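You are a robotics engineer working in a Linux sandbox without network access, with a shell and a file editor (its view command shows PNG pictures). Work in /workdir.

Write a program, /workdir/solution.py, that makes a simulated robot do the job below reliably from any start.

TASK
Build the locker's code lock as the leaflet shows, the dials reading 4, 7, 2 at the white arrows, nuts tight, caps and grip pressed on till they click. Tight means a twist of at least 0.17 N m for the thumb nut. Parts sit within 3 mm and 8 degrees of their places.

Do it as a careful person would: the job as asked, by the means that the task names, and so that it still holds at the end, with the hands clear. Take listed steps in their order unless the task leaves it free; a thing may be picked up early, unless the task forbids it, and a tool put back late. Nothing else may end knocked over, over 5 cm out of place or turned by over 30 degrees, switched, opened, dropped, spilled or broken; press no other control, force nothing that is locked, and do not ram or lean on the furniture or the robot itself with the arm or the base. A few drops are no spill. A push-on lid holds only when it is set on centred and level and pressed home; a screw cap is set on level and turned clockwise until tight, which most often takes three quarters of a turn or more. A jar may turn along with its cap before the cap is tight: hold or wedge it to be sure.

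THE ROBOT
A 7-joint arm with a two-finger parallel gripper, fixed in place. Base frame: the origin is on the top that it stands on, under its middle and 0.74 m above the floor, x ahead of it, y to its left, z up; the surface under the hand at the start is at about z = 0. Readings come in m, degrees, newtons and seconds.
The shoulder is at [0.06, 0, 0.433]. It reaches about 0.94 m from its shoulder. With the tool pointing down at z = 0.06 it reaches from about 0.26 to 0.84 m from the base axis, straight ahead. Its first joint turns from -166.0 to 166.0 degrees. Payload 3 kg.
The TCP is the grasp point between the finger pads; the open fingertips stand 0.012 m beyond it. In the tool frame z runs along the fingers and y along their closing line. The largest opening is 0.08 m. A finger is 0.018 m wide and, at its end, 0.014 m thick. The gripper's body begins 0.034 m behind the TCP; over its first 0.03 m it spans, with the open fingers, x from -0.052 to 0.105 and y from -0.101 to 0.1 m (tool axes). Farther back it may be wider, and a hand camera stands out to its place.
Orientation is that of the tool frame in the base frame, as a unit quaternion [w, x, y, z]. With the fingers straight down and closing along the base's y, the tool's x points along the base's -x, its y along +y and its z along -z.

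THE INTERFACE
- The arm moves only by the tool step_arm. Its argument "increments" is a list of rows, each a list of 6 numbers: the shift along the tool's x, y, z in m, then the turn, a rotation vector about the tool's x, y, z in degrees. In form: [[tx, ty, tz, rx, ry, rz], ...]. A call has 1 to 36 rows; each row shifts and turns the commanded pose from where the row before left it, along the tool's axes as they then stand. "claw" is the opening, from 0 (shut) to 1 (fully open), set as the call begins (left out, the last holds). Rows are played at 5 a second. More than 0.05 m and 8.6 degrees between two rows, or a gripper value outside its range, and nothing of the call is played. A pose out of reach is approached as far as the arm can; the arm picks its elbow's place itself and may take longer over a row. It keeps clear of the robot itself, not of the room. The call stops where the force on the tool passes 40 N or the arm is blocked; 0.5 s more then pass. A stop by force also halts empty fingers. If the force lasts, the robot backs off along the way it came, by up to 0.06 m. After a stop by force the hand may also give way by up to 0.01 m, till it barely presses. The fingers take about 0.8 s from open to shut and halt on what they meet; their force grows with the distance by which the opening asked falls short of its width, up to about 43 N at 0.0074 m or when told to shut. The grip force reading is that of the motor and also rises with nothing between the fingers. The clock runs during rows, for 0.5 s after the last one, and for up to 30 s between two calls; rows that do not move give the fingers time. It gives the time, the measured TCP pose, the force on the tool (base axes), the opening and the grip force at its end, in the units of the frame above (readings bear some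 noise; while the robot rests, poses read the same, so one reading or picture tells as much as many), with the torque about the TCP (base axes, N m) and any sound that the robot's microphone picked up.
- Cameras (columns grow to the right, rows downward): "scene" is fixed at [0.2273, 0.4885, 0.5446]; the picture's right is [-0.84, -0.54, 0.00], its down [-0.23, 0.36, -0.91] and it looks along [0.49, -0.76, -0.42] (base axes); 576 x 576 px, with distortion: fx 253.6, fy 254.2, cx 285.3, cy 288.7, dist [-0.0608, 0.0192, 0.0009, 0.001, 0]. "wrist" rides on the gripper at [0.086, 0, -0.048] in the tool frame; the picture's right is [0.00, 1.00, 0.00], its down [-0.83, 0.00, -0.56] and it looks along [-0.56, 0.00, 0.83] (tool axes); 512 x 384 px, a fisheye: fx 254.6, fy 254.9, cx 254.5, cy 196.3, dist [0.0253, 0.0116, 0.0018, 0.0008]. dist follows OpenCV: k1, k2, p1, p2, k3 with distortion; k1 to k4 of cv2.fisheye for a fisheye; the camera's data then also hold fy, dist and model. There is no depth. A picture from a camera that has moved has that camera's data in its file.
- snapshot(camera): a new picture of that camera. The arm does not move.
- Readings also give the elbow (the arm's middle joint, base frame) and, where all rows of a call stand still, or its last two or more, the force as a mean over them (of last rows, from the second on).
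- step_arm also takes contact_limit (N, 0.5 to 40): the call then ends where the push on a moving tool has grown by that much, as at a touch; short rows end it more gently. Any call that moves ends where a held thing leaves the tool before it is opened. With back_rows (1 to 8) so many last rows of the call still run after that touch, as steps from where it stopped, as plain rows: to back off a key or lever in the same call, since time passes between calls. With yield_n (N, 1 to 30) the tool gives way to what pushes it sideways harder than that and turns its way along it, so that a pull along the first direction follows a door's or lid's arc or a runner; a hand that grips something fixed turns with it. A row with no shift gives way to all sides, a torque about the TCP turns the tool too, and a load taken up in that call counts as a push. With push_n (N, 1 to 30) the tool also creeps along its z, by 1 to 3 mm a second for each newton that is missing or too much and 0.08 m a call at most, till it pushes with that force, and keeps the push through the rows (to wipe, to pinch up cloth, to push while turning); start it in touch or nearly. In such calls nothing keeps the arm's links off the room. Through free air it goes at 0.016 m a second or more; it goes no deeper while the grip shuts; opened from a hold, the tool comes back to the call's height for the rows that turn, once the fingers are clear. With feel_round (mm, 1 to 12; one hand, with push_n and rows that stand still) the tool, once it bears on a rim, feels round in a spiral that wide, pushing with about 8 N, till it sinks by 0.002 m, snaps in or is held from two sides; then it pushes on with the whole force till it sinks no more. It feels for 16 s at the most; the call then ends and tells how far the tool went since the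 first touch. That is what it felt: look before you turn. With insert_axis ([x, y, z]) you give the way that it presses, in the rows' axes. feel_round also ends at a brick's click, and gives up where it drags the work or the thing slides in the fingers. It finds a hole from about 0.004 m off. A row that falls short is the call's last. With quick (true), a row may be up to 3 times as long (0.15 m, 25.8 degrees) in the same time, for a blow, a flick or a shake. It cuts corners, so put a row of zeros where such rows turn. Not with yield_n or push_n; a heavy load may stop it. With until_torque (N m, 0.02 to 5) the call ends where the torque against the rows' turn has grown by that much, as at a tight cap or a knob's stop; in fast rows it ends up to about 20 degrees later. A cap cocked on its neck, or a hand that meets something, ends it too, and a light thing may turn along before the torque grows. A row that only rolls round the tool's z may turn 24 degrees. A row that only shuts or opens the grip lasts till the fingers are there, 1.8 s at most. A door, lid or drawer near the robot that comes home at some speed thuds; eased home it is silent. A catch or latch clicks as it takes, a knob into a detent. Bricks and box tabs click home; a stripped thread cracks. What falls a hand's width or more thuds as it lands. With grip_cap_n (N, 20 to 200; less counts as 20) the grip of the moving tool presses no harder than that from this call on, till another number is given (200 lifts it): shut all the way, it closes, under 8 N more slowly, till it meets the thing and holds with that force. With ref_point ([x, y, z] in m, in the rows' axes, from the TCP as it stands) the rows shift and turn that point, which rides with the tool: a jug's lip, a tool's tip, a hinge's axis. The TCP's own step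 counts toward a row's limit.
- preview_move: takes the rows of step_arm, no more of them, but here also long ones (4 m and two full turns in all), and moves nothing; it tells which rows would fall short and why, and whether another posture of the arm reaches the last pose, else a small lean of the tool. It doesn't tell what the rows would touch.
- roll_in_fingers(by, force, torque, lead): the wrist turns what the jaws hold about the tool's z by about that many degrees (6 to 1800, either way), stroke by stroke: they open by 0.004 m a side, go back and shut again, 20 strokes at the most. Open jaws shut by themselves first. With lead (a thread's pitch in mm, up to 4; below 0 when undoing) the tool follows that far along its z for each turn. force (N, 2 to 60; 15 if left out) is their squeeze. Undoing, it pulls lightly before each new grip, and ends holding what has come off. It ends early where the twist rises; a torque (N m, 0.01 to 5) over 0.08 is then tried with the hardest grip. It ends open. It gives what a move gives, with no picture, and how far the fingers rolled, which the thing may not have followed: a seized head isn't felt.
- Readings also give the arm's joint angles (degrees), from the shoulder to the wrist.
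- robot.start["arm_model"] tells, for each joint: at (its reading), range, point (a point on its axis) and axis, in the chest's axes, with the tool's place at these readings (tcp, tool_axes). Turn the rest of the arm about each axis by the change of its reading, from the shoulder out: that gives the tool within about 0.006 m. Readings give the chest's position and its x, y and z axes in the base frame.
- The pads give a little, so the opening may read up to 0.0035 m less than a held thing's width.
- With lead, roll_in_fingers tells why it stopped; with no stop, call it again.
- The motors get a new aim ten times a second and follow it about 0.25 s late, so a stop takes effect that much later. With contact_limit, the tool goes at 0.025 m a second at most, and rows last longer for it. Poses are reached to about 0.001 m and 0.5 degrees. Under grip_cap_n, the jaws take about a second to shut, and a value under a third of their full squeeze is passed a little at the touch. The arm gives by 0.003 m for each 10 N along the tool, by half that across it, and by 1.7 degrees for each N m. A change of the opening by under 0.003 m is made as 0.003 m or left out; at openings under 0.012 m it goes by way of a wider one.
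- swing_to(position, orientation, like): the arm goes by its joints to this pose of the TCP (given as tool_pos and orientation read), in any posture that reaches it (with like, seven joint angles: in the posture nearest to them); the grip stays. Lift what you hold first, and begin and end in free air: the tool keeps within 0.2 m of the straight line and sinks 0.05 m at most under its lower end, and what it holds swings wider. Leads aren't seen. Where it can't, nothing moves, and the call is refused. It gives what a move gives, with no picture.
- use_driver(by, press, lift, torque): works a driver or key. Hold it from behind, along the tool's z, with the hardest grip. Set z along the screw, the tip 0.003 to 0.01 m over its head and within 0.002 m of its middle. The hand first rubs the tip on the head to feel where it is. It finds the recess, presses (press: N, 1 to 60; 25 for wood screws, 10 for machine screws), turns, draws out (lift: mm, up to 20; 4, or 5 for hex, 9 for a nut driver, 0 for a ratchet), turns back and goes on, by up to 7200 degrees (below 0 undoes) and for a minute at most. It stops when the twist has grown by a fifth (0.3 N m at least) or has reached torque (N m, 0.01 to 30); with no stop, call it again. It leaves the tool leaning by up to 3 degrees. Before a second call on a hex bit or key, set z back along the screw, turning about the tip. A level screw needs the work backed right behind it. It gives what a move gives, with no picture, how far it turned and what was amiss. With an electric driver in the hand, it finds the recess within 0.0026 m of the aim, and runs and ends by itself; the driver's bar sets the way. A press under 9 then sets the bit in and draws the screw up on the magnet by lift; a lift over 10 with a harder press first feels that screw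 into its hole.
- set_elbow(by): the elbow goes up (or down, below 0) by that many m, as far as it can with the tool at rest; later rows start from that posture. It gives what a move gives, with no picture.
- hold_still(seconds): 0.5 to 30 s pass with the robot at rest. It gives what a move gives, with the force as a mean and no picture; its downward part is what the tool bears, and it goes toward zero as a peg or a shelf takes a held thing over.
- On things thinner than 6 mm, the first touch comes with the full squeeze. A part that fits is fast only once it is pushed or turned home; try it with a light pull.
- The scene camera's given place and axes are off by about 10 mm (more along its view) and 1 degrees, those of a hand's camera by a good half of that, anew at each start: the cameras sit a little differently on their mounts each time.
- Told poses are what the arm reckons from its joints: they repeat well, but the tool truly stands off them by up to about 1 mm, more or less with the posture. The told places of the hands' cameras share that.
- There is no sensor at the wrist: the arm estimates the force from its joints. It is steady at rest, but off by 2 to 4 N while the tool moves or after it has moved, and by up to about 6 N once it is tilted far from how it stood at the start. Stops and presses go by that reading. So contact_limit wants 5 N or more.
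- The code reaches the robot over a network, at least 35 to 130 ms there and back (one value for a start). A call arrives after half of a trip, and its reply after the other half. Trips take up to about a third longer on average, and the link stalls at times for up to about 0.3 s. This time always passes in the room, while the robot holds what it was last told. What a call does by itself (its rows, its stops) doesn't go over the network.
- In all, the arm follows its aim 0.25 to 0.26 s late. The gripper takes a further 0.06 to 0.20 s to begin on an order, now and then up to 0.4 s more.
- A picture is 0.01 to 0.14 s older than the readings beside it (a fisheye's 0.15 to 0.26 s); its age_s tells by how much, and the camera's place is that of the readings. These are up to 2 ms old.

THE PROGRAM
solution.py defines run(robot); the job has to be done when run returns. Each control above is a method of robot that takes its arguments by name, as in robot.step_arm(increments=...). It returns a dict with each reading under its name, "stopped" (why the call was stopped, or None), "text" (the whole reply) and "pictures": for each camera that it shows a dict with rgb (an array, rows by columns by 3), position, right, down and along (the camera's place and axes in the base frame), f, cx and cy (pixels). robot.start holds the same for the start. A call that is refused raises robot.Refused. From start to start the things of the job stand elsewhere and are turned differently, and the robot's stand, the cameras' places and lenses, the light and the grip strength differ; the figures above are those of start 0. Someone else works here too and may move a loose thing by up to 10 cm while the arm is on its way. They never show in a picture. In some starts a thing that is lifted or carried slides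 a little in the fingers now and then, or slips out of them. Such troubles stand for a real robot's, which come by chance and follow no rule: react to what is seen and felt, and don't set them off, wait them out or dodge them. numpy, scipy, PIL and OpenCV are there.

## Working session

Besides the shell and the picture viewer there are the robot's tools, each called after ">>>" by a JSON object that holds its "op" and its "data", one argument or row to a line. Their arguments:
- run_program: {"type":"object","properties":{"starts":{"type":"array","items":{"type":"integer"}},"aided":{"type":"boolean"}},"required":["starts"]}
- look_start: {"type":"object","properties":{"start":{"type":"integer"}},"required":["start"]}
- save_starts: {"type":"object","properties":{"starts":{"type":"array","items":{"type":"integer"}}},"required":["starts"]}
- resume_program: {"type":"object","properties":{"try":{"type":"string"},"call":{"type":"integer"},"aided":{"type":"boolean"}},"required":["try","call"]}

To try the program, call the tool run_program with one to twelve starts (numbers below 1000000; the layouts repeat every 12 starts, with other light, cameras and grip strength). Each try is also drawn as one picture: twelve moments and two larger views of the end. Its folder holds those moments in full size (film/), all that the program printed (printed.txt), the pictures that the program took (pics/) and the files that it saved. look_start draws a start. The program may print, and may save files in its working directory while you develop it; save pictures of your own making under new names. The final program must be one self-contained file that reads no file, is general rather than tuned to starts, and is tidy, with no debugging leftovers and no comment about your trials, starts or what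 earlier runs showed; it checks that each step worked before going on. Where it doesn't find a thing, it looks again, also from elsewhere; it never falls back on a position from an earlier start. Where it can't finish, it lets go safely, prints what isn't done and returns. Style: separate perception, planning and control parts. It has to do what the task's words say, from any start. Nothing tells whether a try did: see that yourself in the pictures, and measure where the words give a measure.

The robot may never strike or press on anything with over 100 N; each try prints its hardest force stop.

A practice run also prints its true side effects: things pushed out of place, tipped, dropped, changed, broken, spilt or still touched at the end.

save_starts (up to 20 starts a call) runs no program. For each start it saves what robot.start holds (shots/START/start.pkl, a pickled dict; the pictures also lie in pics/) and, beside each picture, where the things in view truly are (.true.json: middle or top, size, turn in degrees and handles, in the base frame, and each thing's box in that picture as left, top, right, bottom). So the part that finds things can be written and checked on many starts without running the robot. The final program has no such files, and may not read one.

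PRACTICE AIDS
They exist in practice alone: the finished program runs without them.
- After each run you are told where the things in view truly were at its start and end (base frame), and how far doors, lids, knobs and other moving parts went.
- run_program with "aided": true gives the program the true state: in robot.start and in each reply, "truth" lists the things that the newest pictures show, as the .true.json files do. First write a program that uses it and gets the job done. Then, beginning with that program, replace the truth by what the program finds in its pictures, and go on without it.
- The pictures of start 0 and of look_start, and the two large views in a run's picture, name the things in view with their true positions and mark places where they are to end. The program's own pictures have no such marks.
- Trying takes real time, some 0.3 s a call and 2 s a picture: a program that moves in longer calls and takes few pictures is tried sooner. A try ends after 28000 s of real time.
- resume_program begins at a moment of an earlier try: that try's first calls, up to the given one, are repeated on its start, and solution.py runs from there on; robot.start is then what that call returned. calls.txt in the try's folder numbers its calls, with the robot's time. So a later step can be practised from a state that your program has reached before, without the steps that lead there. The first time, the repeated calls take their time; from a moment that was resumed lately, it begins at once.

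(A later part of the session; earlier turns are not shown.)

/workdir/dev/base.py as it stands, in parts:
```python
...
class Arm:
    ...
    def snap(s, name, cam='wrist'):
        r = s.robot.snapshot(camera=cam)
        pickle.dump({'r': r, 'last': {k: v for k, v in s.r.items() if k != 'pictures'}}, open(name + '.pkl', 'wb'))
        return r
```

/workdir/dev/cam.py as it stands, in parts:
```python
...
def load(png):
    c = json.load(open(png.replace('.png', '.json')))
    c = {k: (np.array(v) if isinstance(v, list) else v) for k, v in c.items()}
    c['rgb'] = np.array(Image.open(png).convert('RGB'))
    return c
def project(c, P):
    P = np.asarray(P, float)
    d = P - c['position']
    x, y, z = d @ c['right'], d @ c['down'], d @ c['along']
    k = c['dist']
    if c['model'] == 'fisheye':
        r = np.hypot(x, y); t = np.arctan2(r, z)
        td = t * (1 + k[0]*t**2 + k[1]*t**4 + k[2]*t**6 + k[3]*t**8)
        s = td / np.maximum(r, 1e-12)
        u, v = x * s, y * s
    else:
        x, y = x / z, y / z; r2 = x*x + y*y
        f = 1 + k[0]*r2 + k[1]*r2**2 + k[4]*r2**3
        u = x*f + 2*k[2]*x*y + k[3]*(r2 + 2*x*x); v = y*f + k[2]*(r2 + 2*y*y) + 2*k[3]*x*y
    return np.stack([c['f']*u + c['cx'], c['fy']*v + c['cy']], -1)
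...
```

View /tmp/l1.png

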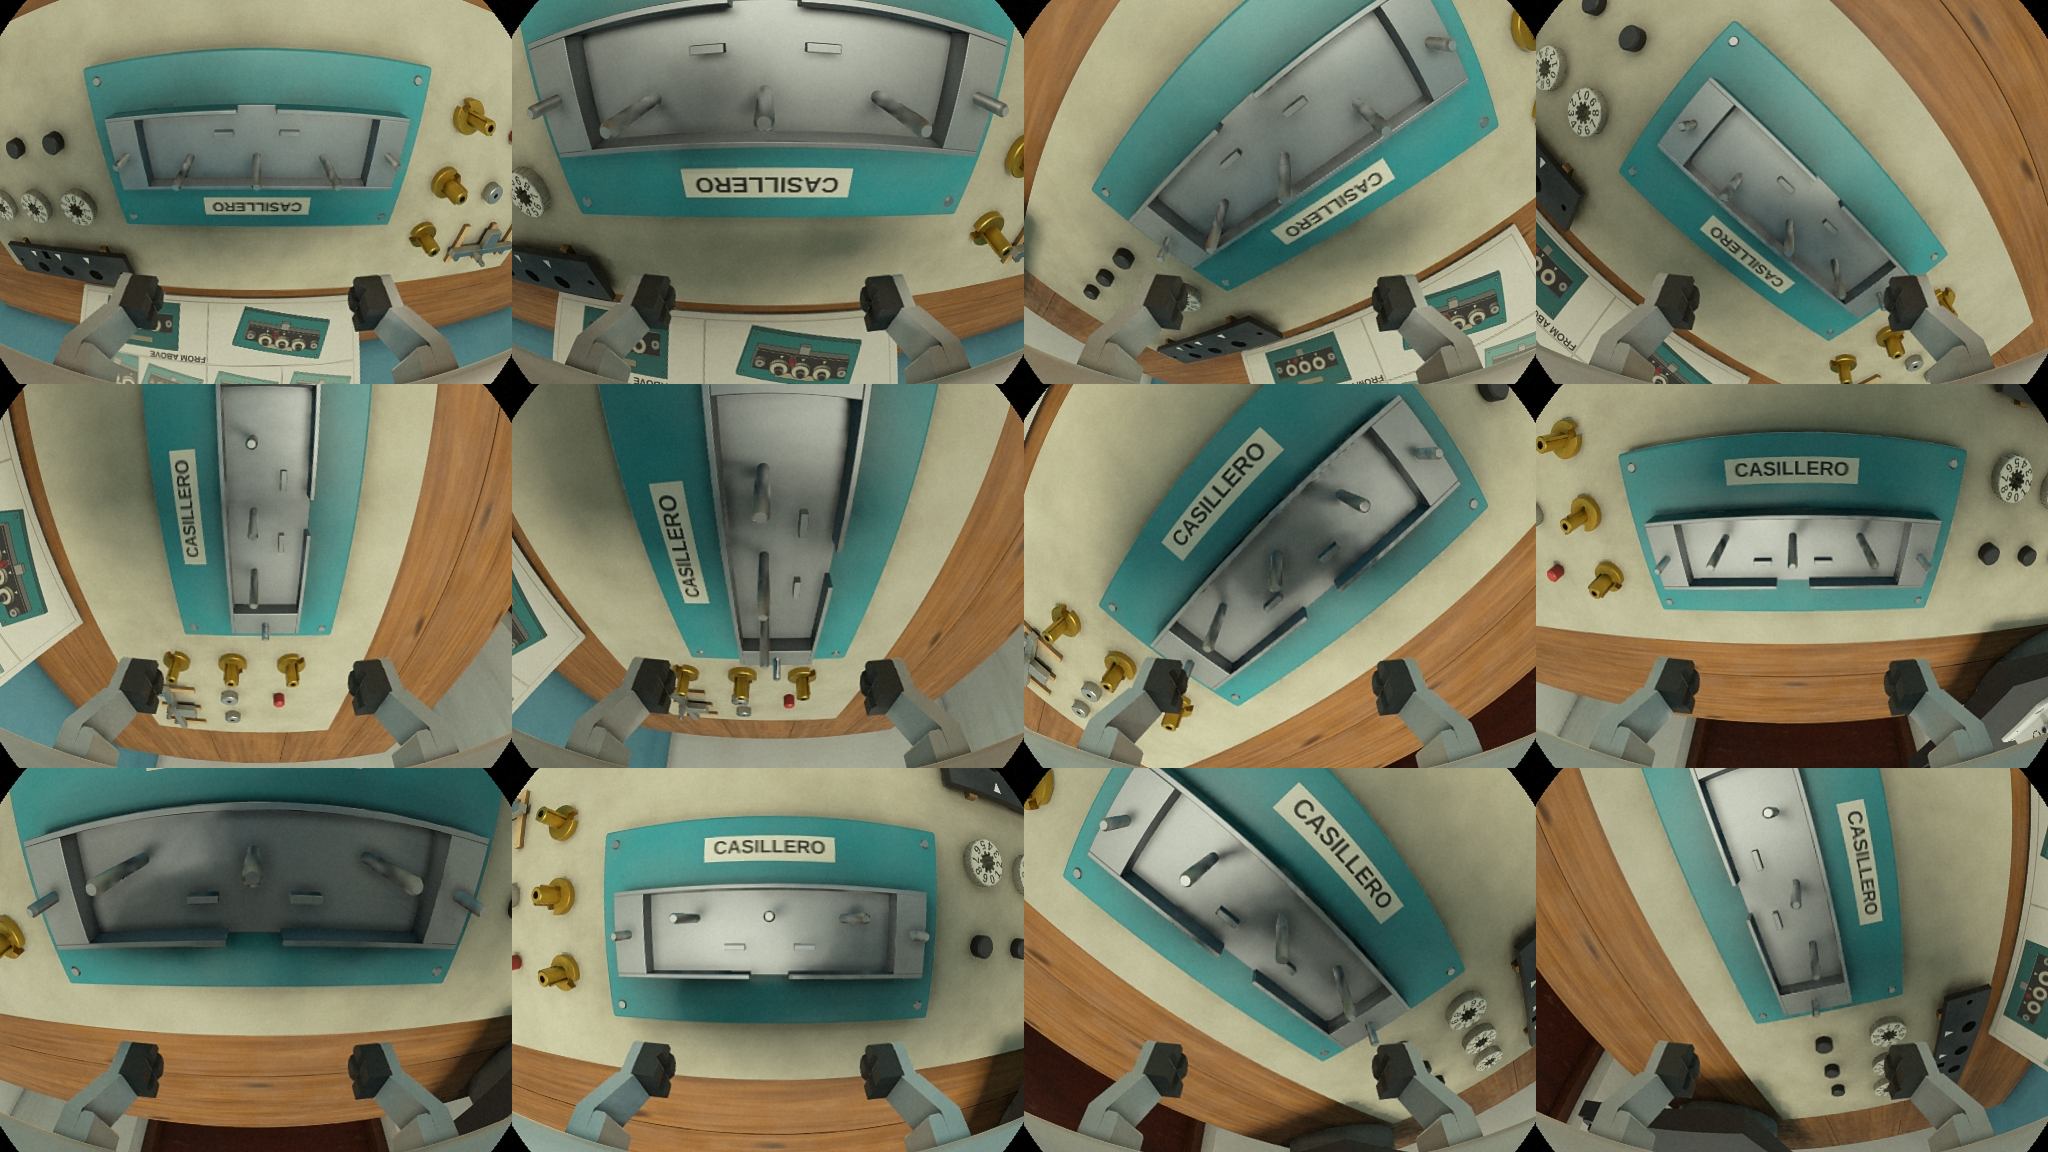

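View /tmp/l2.png

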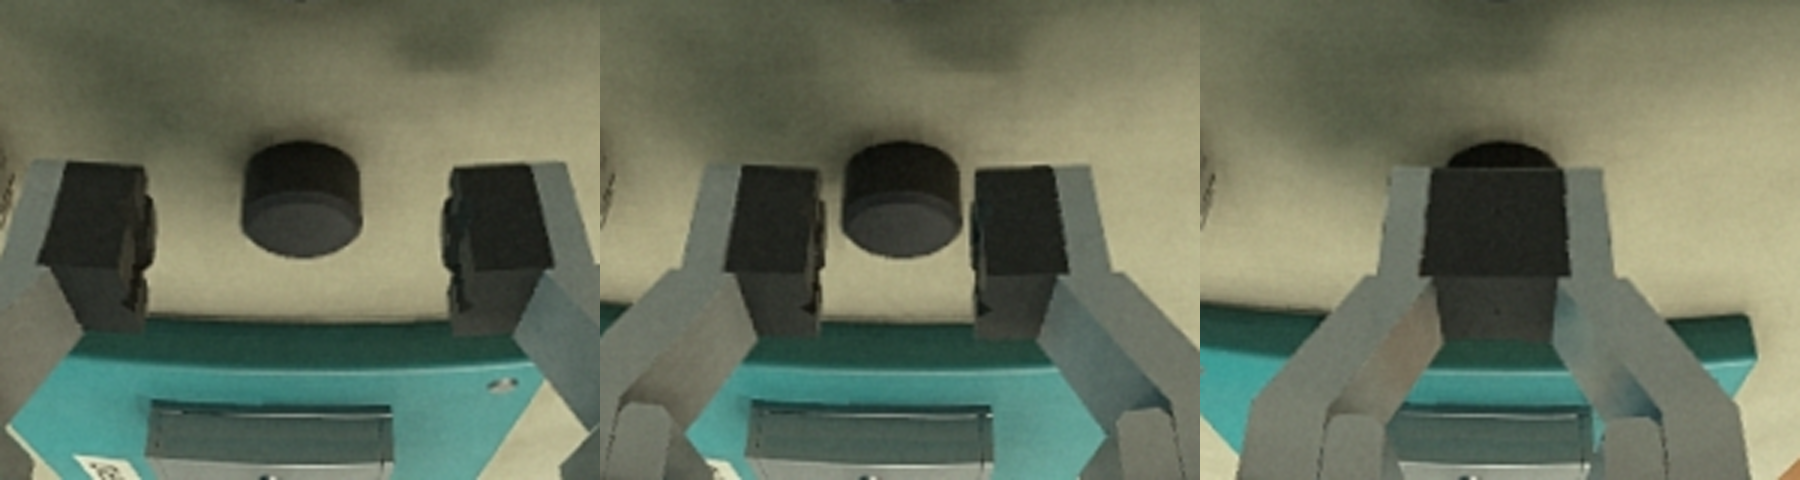

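```bash
cd /workdir; cat > dev/fit.py <<'E'
"""Measuring tools (mm)."""
import numpy as np, cv2, pickle, sys
from PIL import Image
from scipy.spatial.transform import Rotation as Rot
from scipy.optimize import least_squares
def pose(p=(0,0,0), R=np.eye(3)):
    T=np.eye(4); T[:3,:3]=R; T[:3,3]=p; return T
def twist(v): return pose(v[:3], Rot.from_rotvec(np.radians(v[3:])).as_matrix())
def flat(x,y,z,yaw): return twist([x,y,z,0,0,yaw])
inv=np.linalg.inv
def ap(T,P): return P@T[:3,:3].T+T[:3,3]
class Pic:
    def __init__(s,c,last=None):
        s.c=c; s.rgb=c['rgb']; s.last=last
        R=np.stack([c['right'],c['down'],c['along']],1); U,_,V=np.linalg.svd(R)
        s.T=pose(np.array(c['position'])*1000,U@V)
        s.img=cv2.GaussianBlur(np.sqrt(s.rgb.astype(np.float32)/255+.02),(0,0),0.7)
    def proj(s,P):
        c=s.c;k=c['dist'];x,y,z=P[...,0],P[...,1],P[...,2]
        r=np.hypot(x,y);t=np.arctan2(r,z)
        q=t*(1+k[0]*t**2+k[1]*t**4+k[2]*t**6+k[3]*t**8)/np.maximum(r,1e-9)
        return np.stack([c['f']*x*q+c['cx'],c['fy']*y*q+c['cy']],-1)
    def rect(s,Tcp,x0,x1,y0,y1,z,res):
        U,V=np.meshgrid(np.arange(x0,x1,res),np.arange(y1,y0,-res))
        uv=s.proj(ap(Tcp,np.stack([U,V,U*0+z],-1))).astype(np.float32)
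        return cv2.remap(s.rgb,uv[...,0],uv[...,1],cv2.INTER_CUBIC)
def L(run,n):
    d=pickle.load(open(f'/workdir/runs/{run}/{n}.pkl','rb')); return Pic(d['r']['pictures']['wrist'],d['last'])
def grid(im,x0,x1,y0,y1,res,step=10):
    im=im.copy()
    for x in np.arange(np.ceil(x0/step)*step,x1,step):
        u=int(round((x-x0)/res)); o=im.copy(); cv2.line(o,(u,0),(u,im.shape[0]),(255,255,0),1); im=cv2.addWeighted(im,.75,o,.25,0); cv2.putText(im,'%d'%x,(u+1,10),0,.35,(255,0,0))
    for y in np.arange(np.ceil(y0/step)*step,y1,step):
        v=int(round((y1-y)/res)); o=im.copy(); cv2.line(o,(0,v),(im.shape[1],v),(255,255,0),1); im=cv2.addWeighted(im,.75,o,.25,0); cv2.putText(im,'%d'%y,(1,v-1),0,.35,(255,0,0))
    return im
def samples(sh,eye,sp=2.0):
    P=[];T=[]
    def line(a,b):
        a,b=np.array(a,float),np.array(b,float);l=np.linalg.norm(b-a);n=max(1,int(round(l/sp/sh.get('thin',1)+.1237)))
        m=min(.8/l,.3)
        P.append(a+(b-a)*(m+(1-2*m)*(np.arange(n)[:,None]+.5)/n));T.append(np.tile((b-a)/l,(n,1)))
    def ring(x,y,z,r,a0=0,a1=360):
        n=max(8,int(round(np.radians(a1-a0)*r/sp*1.5+.1237)));a=np.radians(a0+(a1-a0)*(np.arange(n)+.5)/n)
        P.append(np.c_[x+r*np.cos(a),y+r*np.sin(a),a*0+z]);T.append(np.c_[-np.sin(a),np.cos(a),a*0])
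    for pl in sh.get('lines',[]):
        for a,b in zip(pl[:-1],pl[1:]): line(a,b)
    for r in sh.get('rings',[]): ring(*r)
    for x,y,r,z0,z1 in sh.get('sides',[]):
        d=eye[:2]-[x,y];D=max(np.hypot(*d),r*1.01);a0=np.arctan2(d[1],d[0]);da=np.arccos(r/D)
        for a in(a0-da,a0+da):
            q=(x+r*np.cos(a),y+r*np.sin(a)); line((*q,z0),(*q,z1))
    return np.vstack(P),np.vstack(T)
def hidden(sh,eye,P,eps=.25):
    D=eye-P;h=np.zeros(len(P),bool);D=np.where(np.abs(D)<1e-9,1e-9,D)
    for b in sh.get('boxes',[]):
        lo=np.array(b[0::2])+eps;hi=np.array(b[1::2])-eps
        t0,t1=(lo-P)/D,(hi-P)/D
        h|=np.maximum(np.minimum(t0,t1).max(1),0)<np.minimum(np.maximum(t0,t1).min(1),1)
    for x,y,r,z0,z1 in sh.get('cyls',[]):
        q=P[:,:2]-[x,y];a=(D[:,:2]**2).sum(1);b=(q*D[:,:2]).sum(1);c=(q**2).sum(1)-(r-eps)**2
        s=np.sqrt(np.maximum(b*b-a*c,0));t0,t1=(z0+eps-P[:,2])/D[:,2],(z1-eps-P[:,2])/D[:,2]
        h|=np.maximum(np.maximum((-b-s)/a,np.minimum(t0,t1)),0)<np.minimum(np.minimum((-b+s)/a,np.maximum(t0,t1)),1)
    return h
def fingermask(pic):
    m=np.zeros(pic.rgb.shape[:2],np.uint8)
    cv2.fillPoly(m,[np.array([[20,384],[100,268],[175,268],[175,340],[130,384]]),np.array([[490,384],[410,268],[335,268],[335,340],[380,384]])],1)
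    m[350:]=1
    U,V=np.meshgrid(np.arange(512),np.arange(384)); m[np.hypot(U-255,V-194)>275]=1
    m[:3]=1;m[:,:3]=1;m[:,-3:]=1
    return m
def match(pic,uv,n,w):
    s=np.arange(-w-1,w+1.01,.25)
    q=(uv[:,None]+s[None,:,None]*n[:,None]).astype(np.float32)
    t=np.c_[-n[:,1],n[:,0]][:,None].astype(np.float32)
    v=sum(cv2.remap(pic.img,*(q+k*t).transpose(2,0,1),cv2.INTER_CUBIC) for k in(-1,0,1))/3
    g=np.linalg.norm(v[:,4:]-v[:,:-4],axis=2);s=s[2:-2]
    pk=(g[:,1:-1]>=g[:,:-2])&(g[:,1:-1]>g[:,2:])
    sc=np.where(pk,g[:,1:-1],0)*np.exp(-.5*(s[1:-1]/(w*.7))**2)
    i=sc.argmax(1)+1;k=np.arange(len(i));a,b,c=g[k,i-1],g[k,i],g[k,i+1]
    return s[i]+.25*np.clip(.5*(a-c)/np.minimum(a-2*b+c,-1e-9),-1,1),np.where(sc.max(1)>0,b,0)
def fit(pics,shape,Tfun,x,free,ws=(8,4,2.5,1.5,1.5),prior=None,sp=2.0,verbose=True):
    """x dict of params; shape(x)->dict; Tfun(x,i)->T cam<-part"""
    x=dict(x)
    for w in ws:
        obs=[]
        for i,p in enumerate(pics):
            T=Tfun(x,i);eye=inv(T)[:3,3];sh=shape(x);P,Tn=samples(sh,eye,sp)
            uv=p.proj(ap(T,P));d=p.proj(ap(T,P+.1*Tn))-uv;ln=np.linalg.norm(d,axis=1);n=np.c_[-d[:,1],d[:,0]]/ln[:,None]
            ok=~hidden(sh,eye,P)&(uv[:,0]>0)&(uv[:,0]<511)&(uv[:,1]>0)&(uv[:,1]<383)&(ln>.02)
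            if not hasattr(p,'mask'):p.mask=fingermask(p)
            ok[ok]=p.mask[uv[ok,1].astype(int),uv[ok,0].astype(int)]==0
            if ok.sum()==0: obs.append(None);continue
            o,g=match(p,uv[ok],n[ok],w);obs.append((ok,uv[ok]+o[:,None]*n[ok],n[ok],np.clip((g-.008)/.03,0,1),len(P)))
        def res(v,split=False):
            y=dict(x,**dict(zip(free,v)));sh=shape(y);out=[]
            for i,(p,o) in enumerate(zip(pics,obs)):
                if o is None: continue
                T=Tfun(y,i);P,_=samples(sh,inv(T)[:3,3],sp)
                if len(P)!=o[4]: P=last[i]
                last[i]=P
                out.append(((p.proj(ap(T,P[o[0]]))-o[1])*o[2]).sum(1)*o[3])
            if split:return out
            return np.r_[np.concatenate(out),[(y[k]-x[k])*.02 for k in free],[(y[k]-m)/s*.3 for k,(m,s) in (prior or {}).items()]]
        last={}
        r=least_squares(res,[x[k] for k in free],loss='cauchy',f_scale=max(.25,w/6),diff_step=None,max_nfev=8,x_scale=1.0)
        x.update(zip(free,r.x))
    if verbose:
        print('med|r| per view',[round(float(np.median(np.abs(o[o!=0]))),2) for o in res(r.x,True)])
        print({k:round(float(x[k]),2) for k in free if not k.startswith('_')})
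    return x
def draw(p,sh,T,scale=3,crop=None,sp=1.0):
    eye=inv(T)[:3,3];P,_=samples(sh,eye,sp);P=P[~hidden(sh,eye,P)];uv=p.proj(ap(T,P))
    if crop:
        c=p.proj(ap(T,np.array(crop[0],float)));M=np.array([[scale,0,crop[1]/2-c[0]*scale],[0,scale,crop[2]/2-c[1]*scale]]);size=crop[1:3]
    else: M=np.array([[scale,0,0],[0,scale,0.]]);size=(512*scale,384*scale)
    im=cv2.warpAffine(p.rgb,M,tuple(size),flags=cv2.INTER_CUBIC)
    for u in uv@M[:,:2].T+M[:,2]:
        if np.all(np.abs(u)<1e4):cv2.circle(im,(int(u[0]*16),int(u[1]*16)),12,(255,0,255),-1,cv2.LINE_AA,4)
    return im
def rectl(x0,x1,y0,y1,z): return [(x0,y0,z),(x1,y0,z),(x1,y1,z),(x0,y1,z),(x0,y0,z)]
E
cat > /tmp/a.py <<'E'
import sys; sys.path.insert(0,'dev')
from fit import *
pics=[L('005_start5','door%d'%k) for k in range(12)]
def shape(x):
    return dict(lines=[rectl(-x['a'],x['a'],-x['b'],x['b'],x['h']),rectl(-x['lx'],x['lx'],x['l0'],x['l1'],x['h'])],boxes=[(-109,109,-32,32,x['h'],x['h']+14)],thin=2)
def Tf(x,i): return inv(pics[i].T@twist([x['c%d'%k] for k in range(6)]))@flat(x['X'],x['Y'],12,x['W'])
x=dict(a=130,b=75,h=12,lx=45,l0=45,l1=62,X=273,Y=451,W=-90,**{'c%d'%k:0 for k in range(6)})
C=['c%d'%k for k in range(6)]
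x=fit(pics,shape,Tf,x,C+['X','Y','W','h'],ws=(14,10,6))
x=fit(pics,shape,Tf,x,list(x),ws=(6,4,2,2))
pickle.dump(x,open('/tmp/x.pkl','wb'))
Image.fromarray(np.vstack([grid(pics[9].rect(Tf(x,9),-135,135,-80,80,x['h'],.2),-135,135,-80,80,.2),grid(pics[9].rect(Tf(x,9),-135,135,-40,40,x['h']+14,.2),-135,135,-40,40,.2)])).save('/tmp/l1.png')
E
time python3 /tmp/a.py
```

```text
med|r| per view [0.17, 0.45, 0.4, 0.45, 0.25, 0.35, 0.5, 0.35, 0.33, 0.34, 0.28, 0.27]
{'c0': 1.15, 'c1': 0.05, 'c2': -0.62, 'c3': -0.53, 'c4': -0.8, 'c5': -0.03, 'X': 272.82, 'Y': 450.43, 'W': -89.99, 'h': 12.02}
med|r| per view [0.32, 0.11, 0.15, 0.22, 0.18, 0.14, 0.35, 0.27, 0.22, 0.3, 0.14, 0.31]
{'a': 129.56, 'b': 74.54, 'h': 12.45, 'lx': 45.51, 'l0': 46.58, 'l1': 60.16, 'X': 272.85, 'Y': 450.36, 'W': -89.98, 'c0': 0.99, 'c1': -0.03, 'c2': -0.32, 'c3': -0.53, 'c4': -0.75, 'c5': -0.04}
real	0m2.903s
user	0m4.136s
sys	0m0.242s
```

View /tmp/l1.png

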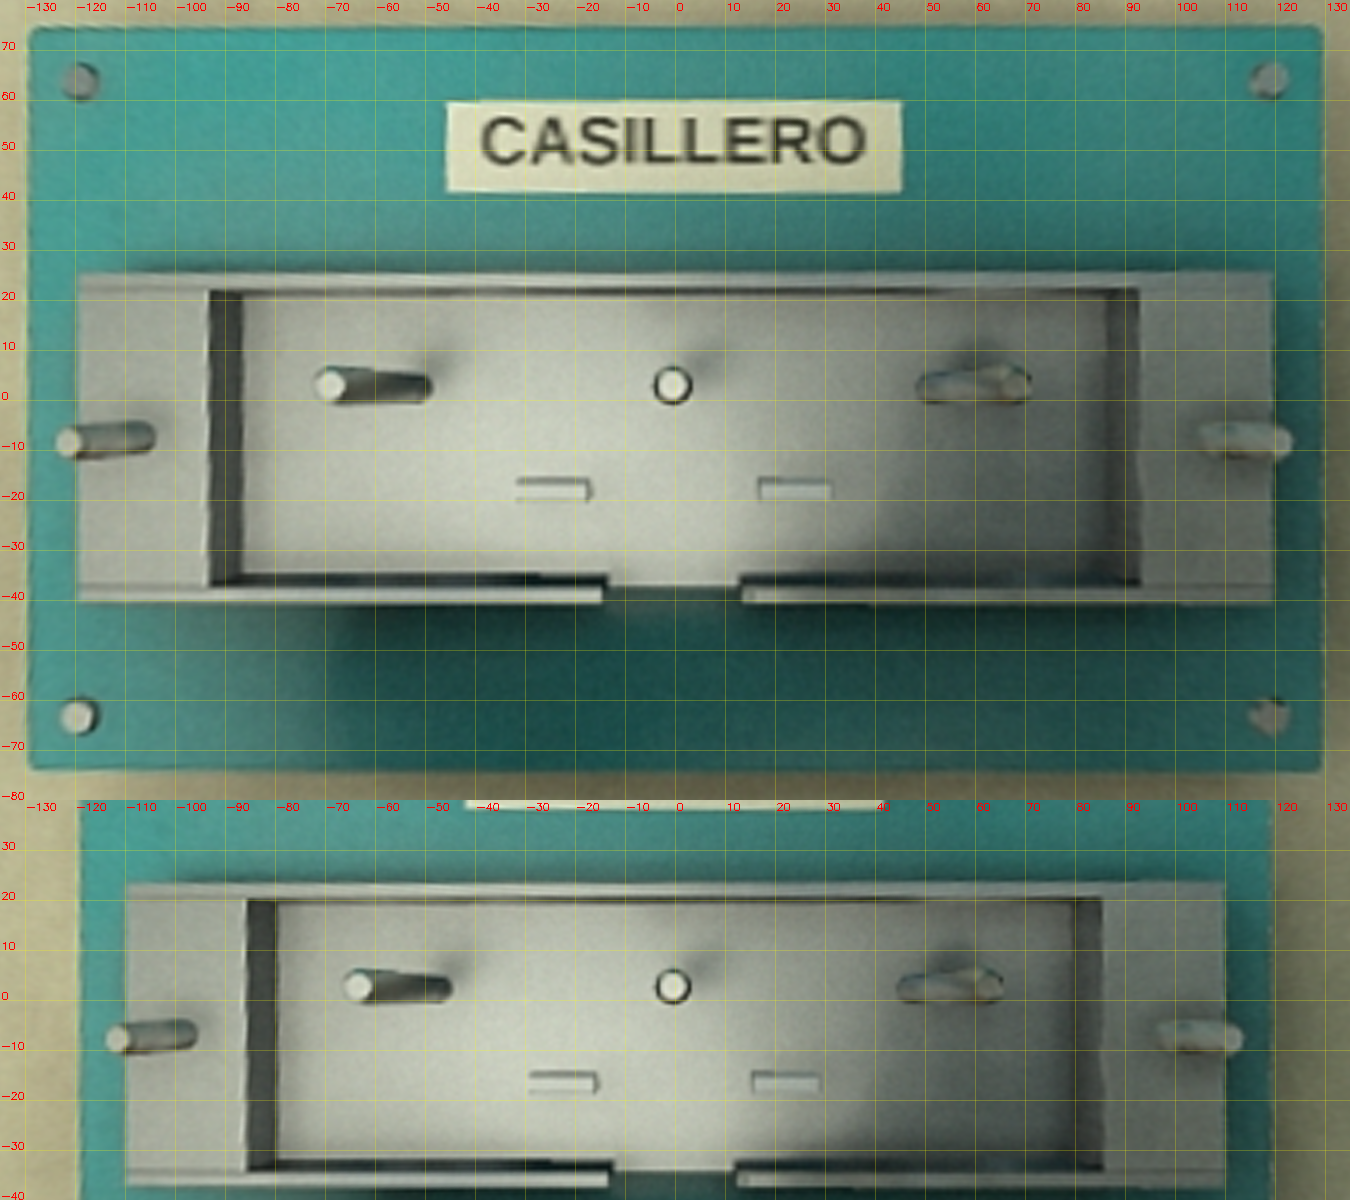

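```bash
cd /workdir; cat > /tmp/a.py <<'E'
import sys; sys.path.insert(0,'dev')
from fit import *
pics=[L('005_start5','door%d'%k) for k in range(12)]+[L('004_start5',n) for n in('door','doorL','doorR')]
N=len(pics)
def shape(x):
    h,H,F=x['h'],x['H'],x['F'];cx,y0,y1,ix,i0,i1,g=[x[k] for k in 'cx y0 y1 ix i0 i1 g'.split()]
    ln=[rectl(-x['a'],x['a'],-x['b'],x['b'],x['hb']),rectl(-x['lx'],x['lx'],x['l0'],x['l1'],h),
        [(-g,y0,H),(-cx,y0,H),(-cx,y1,H),(cx,y1,H),(cx,y0,H),(g,y0,H),(g,i0,H),(ix,i0,H),(ix,i1,H),(-ix,i1,H),(-ix,i0,H),(-g,i0,H),(-g,y0,H)],
        [(g,i0,F),(ix,i0,F),(ix,i1,F),(-ix,i1,F),(-ix,i0,F),(-g,i0,F)],[(-g,y0,F),(g,y0,F)]]
    bx=[(-cx,-g,y0,i0,h,H),(g,cx,y0,i0,h,H),(-cx,cx,i1,y1,h,H),(-cx,-ix,y0,y1,h,H),(ix,cx,y0,y1,h,H)]
    for s in(-1,1):
        a,b=sorted((s*x['s0'],s*x['s1']));ln.append(rectl(a,b,x['sy0'],x['sy1'],x['sh']));bx.append((a,b,x['sy0'],x['sy1'],F,x['sh']))
    cy=[(k*x['px'],x['py'],x['pr'],F,x['ph']-2) for k in(-1,0,1)]+[(k*x['tx'],x['ty'],x['tr'],H,x['th']-1) for k in(-1,1)]
    rings=[(k*x['px'],x['py'],x['ph'],x['pr2']) for k in(-1,0,1)]+[(k*x['tx'],x['ty'],x['th'],x['tr2']) for k in(-1,1)]+[(a*x['rx'],b*x['ry'],x['rh'],x['rr']) for a in(-1,1) for b in(-1,1)]
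    return dict(lines=ln,boxes=bx,cyls=cy,sides=cy,rings=rings,thin=1.5)
def Tf(x,i): return inv(pics[i].T@twist([x['c%d'%k] for k in range(6)]))@flat(x['X'],x['Y'],12,x['W'])@twist([x['_%d_%d'%(i,k)] for k in range(6)])
x=pickle.load(open('/tmp/x.pkl','rb'))
x.update(a=129.6,b=74.6,hb=11.6,h=12,l0=42,l1=60,H=26,F=15,cx=110,y0=-37,y1=23.5,ix=86,i0=-34,i1=20.5,g=13,s0=16,s1=29,sy0=-18.5,sy1=-15,sh=20,px=50,py=3,pr=3,ph=60,pr2=2.3,tx=98,ty=-7,tr=3,th=46,tr2=2.5,rx=118,ry=63,rh=13.5,rr=3.5)
V=['_%d_%d'%(i,k) for i in range(N) for k in range(6)]
x.update({k:0 for k in V})
pr={k:(0,.5 if int(k[-1])<3 else .2) for k in V}
G=[k for k in x if k not in V and k not in('h',)]
x=fit(pics,shape,Tf,x,G,ws=(4,3))
x=fit(pics,shape,Tf,x,G+V,ws=(3,2,1.5),prior=pr)
for i in range(N):print(i,np.round([x['_%d_%d'%(i,k)] for k in range(6)],2))
pickle.dump(x,open('/tmp/x2.pkl','wb'))
Image.fromarray(np.vstack([draw(pics[i],shape(x),Tf(x,i),3.6,((0,0,20),1700,560)) for i in(12,8)])).save('/tmp/l1.png')
E
time python3 /tmp/a.py
```

```text
med|r| per view [0.48, 0.42, 0.37, 0.4, 0.28, 0.48, 0.47, 0.78, 0.6, 0.98, 0.72, 0.48, 0.47, 0.64, 0.67]
{'a': 129.64, 'b': 74.65, 'lx': 45.48, 'l0': 41.77, 'l1': 59.91, 'X': 272.72, 'Y': 450.42, 'W': -90.07, 'c0': 1.16, 'c1': -1.16, 'c2': 0.32, 'c3': -0.66, 'c4': -0.82, 'c5': 0.05, 'hb': 11.44, 'H': 26.72, 'F': 14.92, 'cx': 109.71, 'y0': -36.65, 'y1': 23.38, 'ix': 85.49, 'i0': -34.19, 'i1': 20.69, 'g': 13.02, 's0': 16.0, 's1': 29.04, 'sy0': -18.63, 'sy1': -15.12, 'sh': 19.99, 'px': 50.07, 'py': 2.59, 'pr': 2.89, 'ph': 59.8, 'pr2': 2.22, 'tx': 97.85, 'ty': -6.98, 'tr': 2.98, 'th': 45.98, 'tr2': 2.41, 'rx': 118.06, 'ry': 63.0, 'rh': 13.5, 'rr': 3.27}
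med|r| per view [0.2, 0.15, 0.16, 0.13, 0.14, 0.17, 0.17, 0.23, 0.23, 0.18, 0.19, 0.19, 0.15, 0.14, 0.14]
{'a': 130.17, 'b': 74.94, 'lx': 45.47, 'l0': 41.46, 'l1': 59.86, 'X': 272.73, 'Y': 450.5, 'W': -90.14, 'c0': 1.38, 'c1': -1.29, 'c2': 0.2, 'c3': -0.67, 'c4': -0.9, 'c5': 0.11, 'hb': 10.85, 'H': 27.33, 'F': 14.67, 'cx': 108.99, 'y0': -36.82, 'y1': 23.46, 'ix': 84.83, 'i0': -34.26, 'i1': 20.57, 'g': 13.0, 's0': 16.04, 's1': 29.1, 'sy0': -18.9, 'sy1': -15.53, 'sh': 19.91, 'px': 50.36, 'py': 2.36, 'pr': 2.97, 'ph': 59.54, 'pr2': 2.16, 'tx': 97.53, 'ty': -6.86, 'tr': 3.0, 'th': 45.99, 'tr2': 2.21, 'rx': 118.27, 'ry': 63.09, 'rh': 13.61, 'rr': 2.88}
0 [ 0.18  0.05 -0.31  0.1  -0.05  0.04]
1 [ 0.07 -0.35  0.02  0.18 -0.    0.  ]
2 [ 0.14  0.04 -0.11  0.12 -0.09  0.03]
3 [ 0.09  0.19  0.36  0.08  0.04 -0.04]
4 [-0.03 -0.07 -0.5   0.16  0.16 -0.04]
5 [-0.85 -0.   -0.05  0.23  0.03 -0.06]
6 [ 0.06 -0.1   0.13  0.18  0.11 -0.06]
7 [ 0.11 -0.44 -0.24  0.16 -0.07  0.02]
8 [ 0.19  0.39  0.19  0.31 -0.13  0.02]
9 [-0.15  1.   -0.19  0.14 -0.04 -0.02]
10 [ 0.08 -0.14 -0.12  0.28 -0.2   0.07]
11 [-0.04 -0.12 -0.12  0.14 -0.11 -0.06]
12 [-0.07  0.05  0.39  0.18 -0.01  0.02]
13 [0.27 0.08 0.38 0.01 0.01 0.02]
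14 [-0.85 -0.08  0.75  0.07  0.01  0.05]
real	0m47.674s
user	0m52.334s
sys	0m0.389s
```

View /tmp/l1.png

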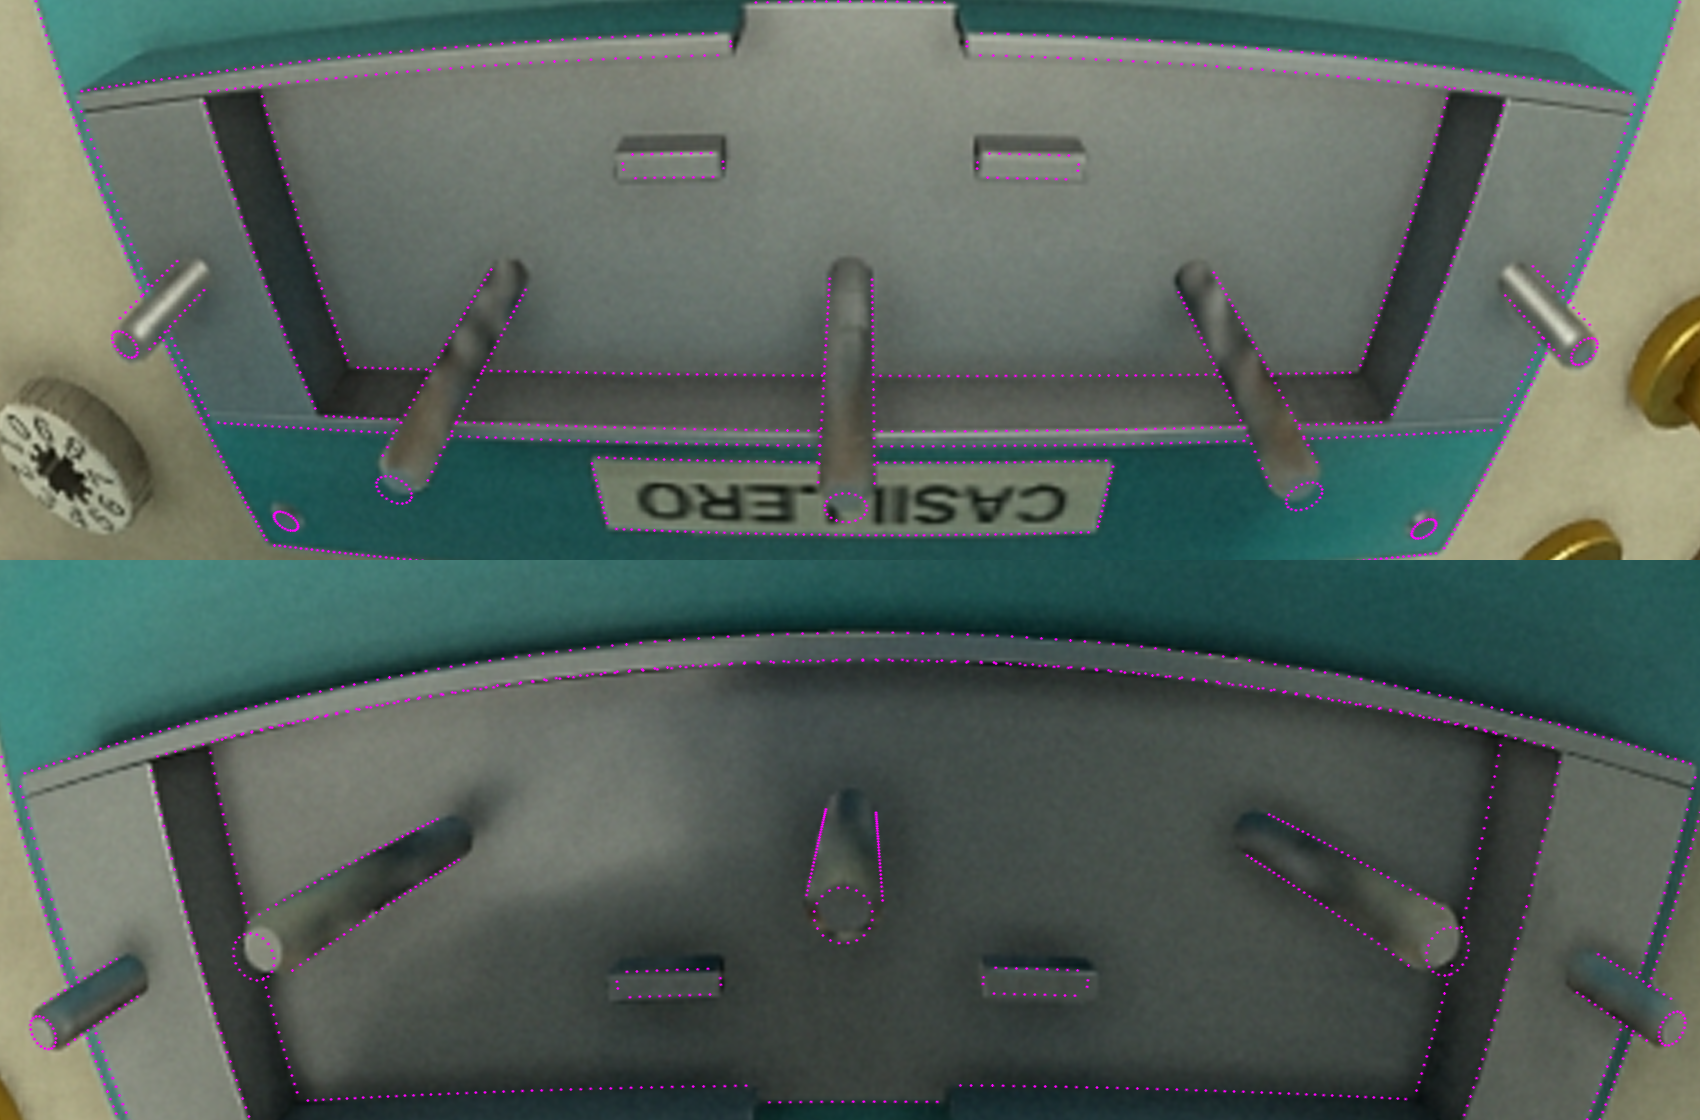

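```bash
cd /workdir; python3 - <<'E'
s=open('dev/fit.py').read()
a=s.index("        def res(v,split=False):"); b=s.index("def draw(")
new='''        def one(y,i,sh):
            p,o=pics[i],obs[i]
            if o is None: return np.zeros(0)
            T=Tfun(y,i);P,_=samples(sh,inv(T)[:3,3],sp)
            if len(P)!=o[4]: return None
            return ((p.proj(ap(T,P[o[0]]))-o[1])*o[2]).sum(1)
        sh=shape(x);r0=[one(x,i,sh) for i in range(len(pics))];J=[]
        for k in free:
            y=dict(x);y[k]+=1e-4;sh=shape(y);col=[]
            for i in range(len(pics)):
                r=one(y,i,sh) if not k.startswith('_') or int(k.split('_')[1])==i else None
                col.append(r0[i]*0 if r is None else (r-r0[i])/1e-4)
            J.append(np.concatenate(col))
        J=np.array(J).T;r=np.concatenate(r0);g=np.concatenate([o[3] for o in obs if o is not None]);d=np.zeros(len(free))
        pw=np.array([(.5/prior[k][1])**2 if prior and k in prior else 0 for k in free]);pm=np.array([prior[k][0]-x[k] if prior and k in prior else 0 for k in free])
        for it in range(15):
            e=r+J@d;W=g/(1+(e/max(.3,w/6))**2)
            A=J.T@(J*W[:,None])+np.diag(pw+.01);d=np.linalg.solve(A,-J.T@(W*r)+pw*pm)
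        for k,v in zip(free,d):x[k]+=v
    if verbose:
        print('med|r| per view',[round(float(np.median(np.abs(o))),2) for o in r0 if len(o)])
        print(' '.join('%s=%.2f'%(k,x[k]) for k in free if not k.startswith('_')))
    return x
'''
open('dev/fit.py','w').write(s[:a]+new+s[b:])
s=open('/tmp/a.py').read()
s=s.replace("x=fit(pics,shape,Tf,x,G,ws=(4,3))","x['ph']=59;x['s1']=30;x['H']=27.3;x['cx']=109;x['pr2']=2").replace("ws=(3,2,1.5)","ws=(4,3,2,2,1.5,1.5,1.5,1.5)").replace("if k not in V and k not in('h',)]","if k not in V]").replace("Image.fromarray(np.vstack([draw(pics[i],shape(x),Tf(x,i),3.6,((0,0,20),1700,560)) for i in(12,8)]))","Image.fromarray(np.vstack([np.hstack([draw(pics[i],shape(x),Tf(x,i),7,(c,400,300),sp=1.5) for c in[(-98,-7,42),(-50,2,54),(0,2,54),(20,-25,20)]]) for i in(12,8,13)]))")
open('/tmp/door.py','w').write(s)
E
time python3 /tmp/door.py
```

```text
med|r| per view [0.19, 0.15, 0.15, 0.14, 0.13, 0.18, 0.14, 0.18, 0.17, 0.16, 0.13, 0.15, 0.16, 0.14, 0.14]
a=129.47 b=74.53 h=14.30 lx=45.03 l0=40.83 l1=59.07 X=272.87 Y=450.48 W=-90.12 c0=1.35 c1=0.02 c2=-0.16 c3=-0.52 c4=-0.90 c5=0.08 hb=12.46 H=29.51 F=16.93 cx=107.66 y0=-36.65 y1=22.96 ix=83.94 i0=-34.07 i1=20.12 g=12.83 s0=15.87 s1=30.03 sy0=-17.39 sy1=-15.09 sh=18.18 px=49.84 py=2.07 pr=2.95 ph=59.92 pr2=1.96 tx=95.72 ty=-6.92 tr=2.97 th=48.91 tr2=1.89 rx=117.63 ry=62.77 rh=15.26 rr=2.82
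0 [ 0.24 -0.26 -0.01 -0.02 -0.03  0.04]
1 [ 0.06  0.01 -0.03 -0.01 -0.02 -0.  ]
2 [ 0.05  0.01 -0.16  0.01 -0.05 -0.  ]
3 [ 0.08  0.22  0.16  0.04 -0.01 -0.02]
4 [-0.06 -0.05 -0.2  -0.03 -0.04 -0.04]
5 [ 0.21  0.04 -0.04  0.04 -0.04 -0.04]
6 [-0.07 -0.2   0.03 -0.05 -0.02 -0.01]
7 [ 0.06 -0.    0.06  0.04 -0.05  0.01]
8 [ 0.19  0.07  0.13  0.19 -0.09  0.  ]
9 [-0.16  0.25 -0.15  0.08 -0.01 -0.01]
10 [ 0.   -0.11 -0.23 -0.01 -0.11  0.04]
11 [ 0.01 -0.21  0.05 -0.08  0.01 -0.04]
12 [-0.06  0.07  0.13  0.08 -0.01  0.03]
13 [-0.41  0.18 -0.04  0.06 -0.07  0.  ]
14 [-0.14 -0.02  0.29  0.12  0.06  0.06]
real	0m10.466s
user	0m12.245s
sys	0m0.182s
```

View /tmp/l1.png

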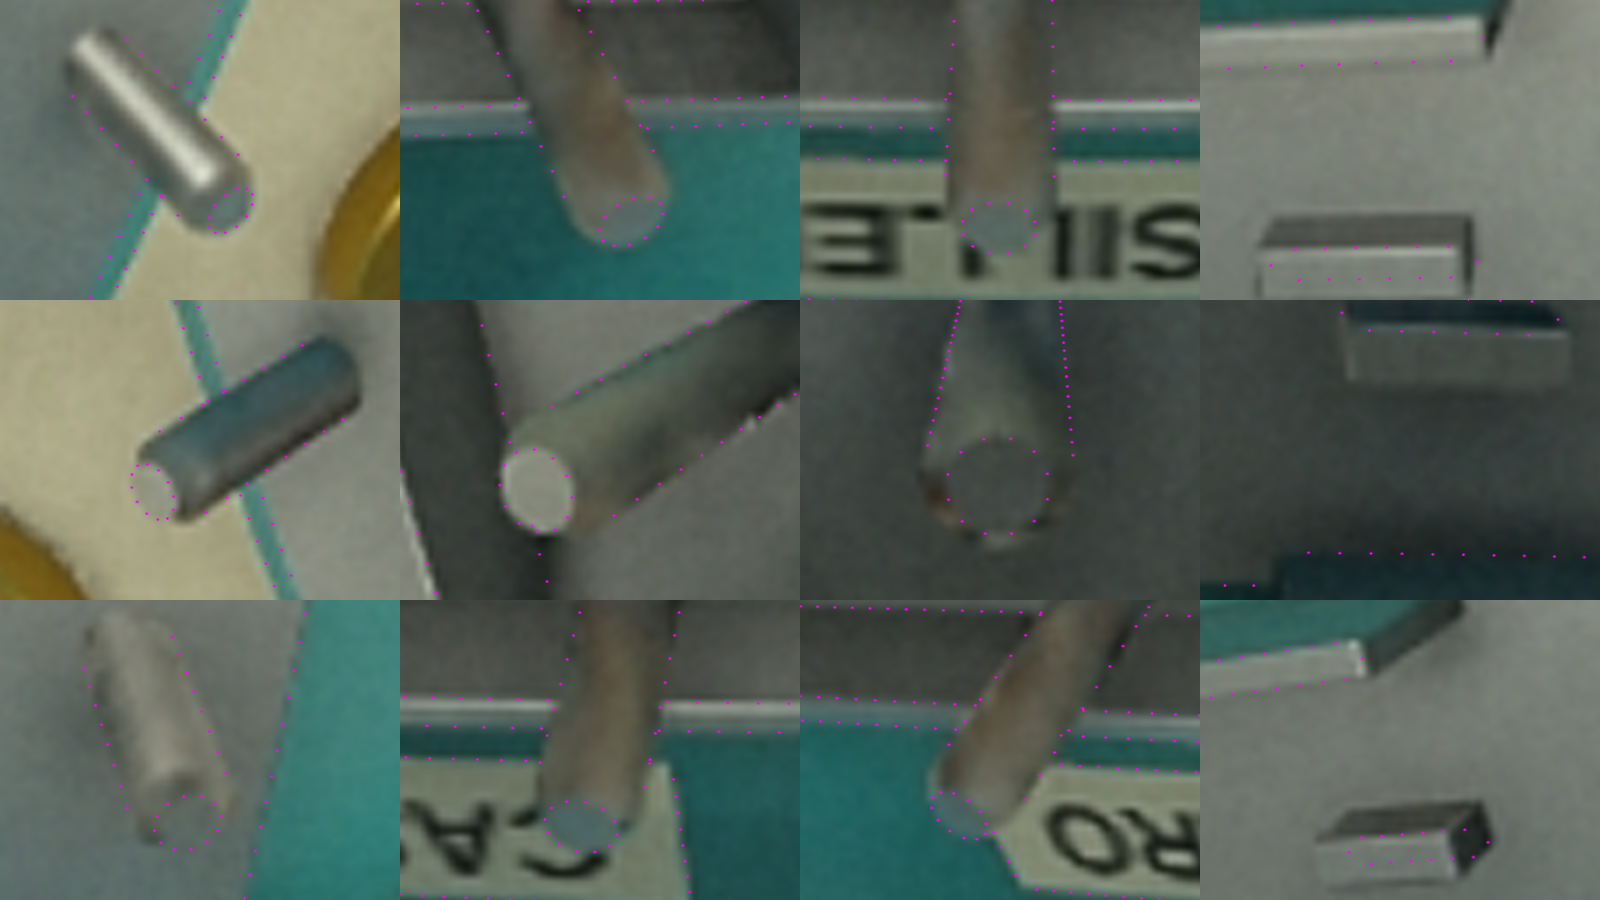

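```bash
cd /workdir; cat >> dev/fit.py <<'E'
CAL5=twist([1.35,0.02,-0.16,-0.52,-0.90,0.08])
E
cat > /tmp/a.py <<'E'
import sys; sys.path.insert(0,'dev')
from fit import *
def C(p):return inv(p.T@CAL5)
def zoom(p,P,s=6,w=400,h=400):
    c=p.proj(ap(C(p),np.array(P,float)));M=np.array([[-s,0,w/2+c[0]*s],[0,-s,h/2+c[1]*s]])
    return cv2.warpAffine(p.rgb,M,(w,h),flags=cv2.INTER_CUBIC)
r1=[zoom(L('005_start5',n),(304,641,28),4.5) for n in('wheel250','wheel160','wheel70','wheel-20')]
p=L('005_start5','wheeltop');T=C(p)@flat(304,641,12,-125)
r2=[grid(p.rect(T,-20,20,-20,20,z,.1),-20,20,-20,20,.1,5) for z in(7,33)]
p=L('005_start5','dial90');T=C(p)@flat(333,191,12,-170)
r2+=[grid(p.rect(T,-24,24,-24,24,12,.12),-24,24,-24,24,.12,5)[:400,:400],zoom(p,(333,191,20),3)]
r3=[zoom(L('005_start5','nut'),(314,721,18)),zoom(L('005_start5','nut'),(244,721,20)),zoom(L('005_start5','cap'),(258,201,18)),zoom(L('004_start5','bolt'),(400,741,40))]
Image.fromarray(np.vstack([np.hstack(r) for r in(r1,r2,r3)])).save('/tmp/l1.png')
p=L('004_start5','bolt');T=C(p)@flat(395,766,12,-90)
a=grid(p.rect(T,-75,75,-35,35,15,.125),-75,75,-35,35,.125,5)
p=L('005_start5','cover180');T=C(p)@flat(427,191,12,-90)
b=grid(p.rect(T,-120,120,-35,35,16,.2),-120,120,-35,35,.2,10)
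Image.fromarray(np.vstack([a,b,zoom(L('005_start5','bolt180'),(395,766,25),3.5,1200,400)])).save('/tmp/l2.png')
E
time python3 /tmp/a.py
```

```text
real	0m2.109s
user	0m2.206s
sys	0m0.112s
```

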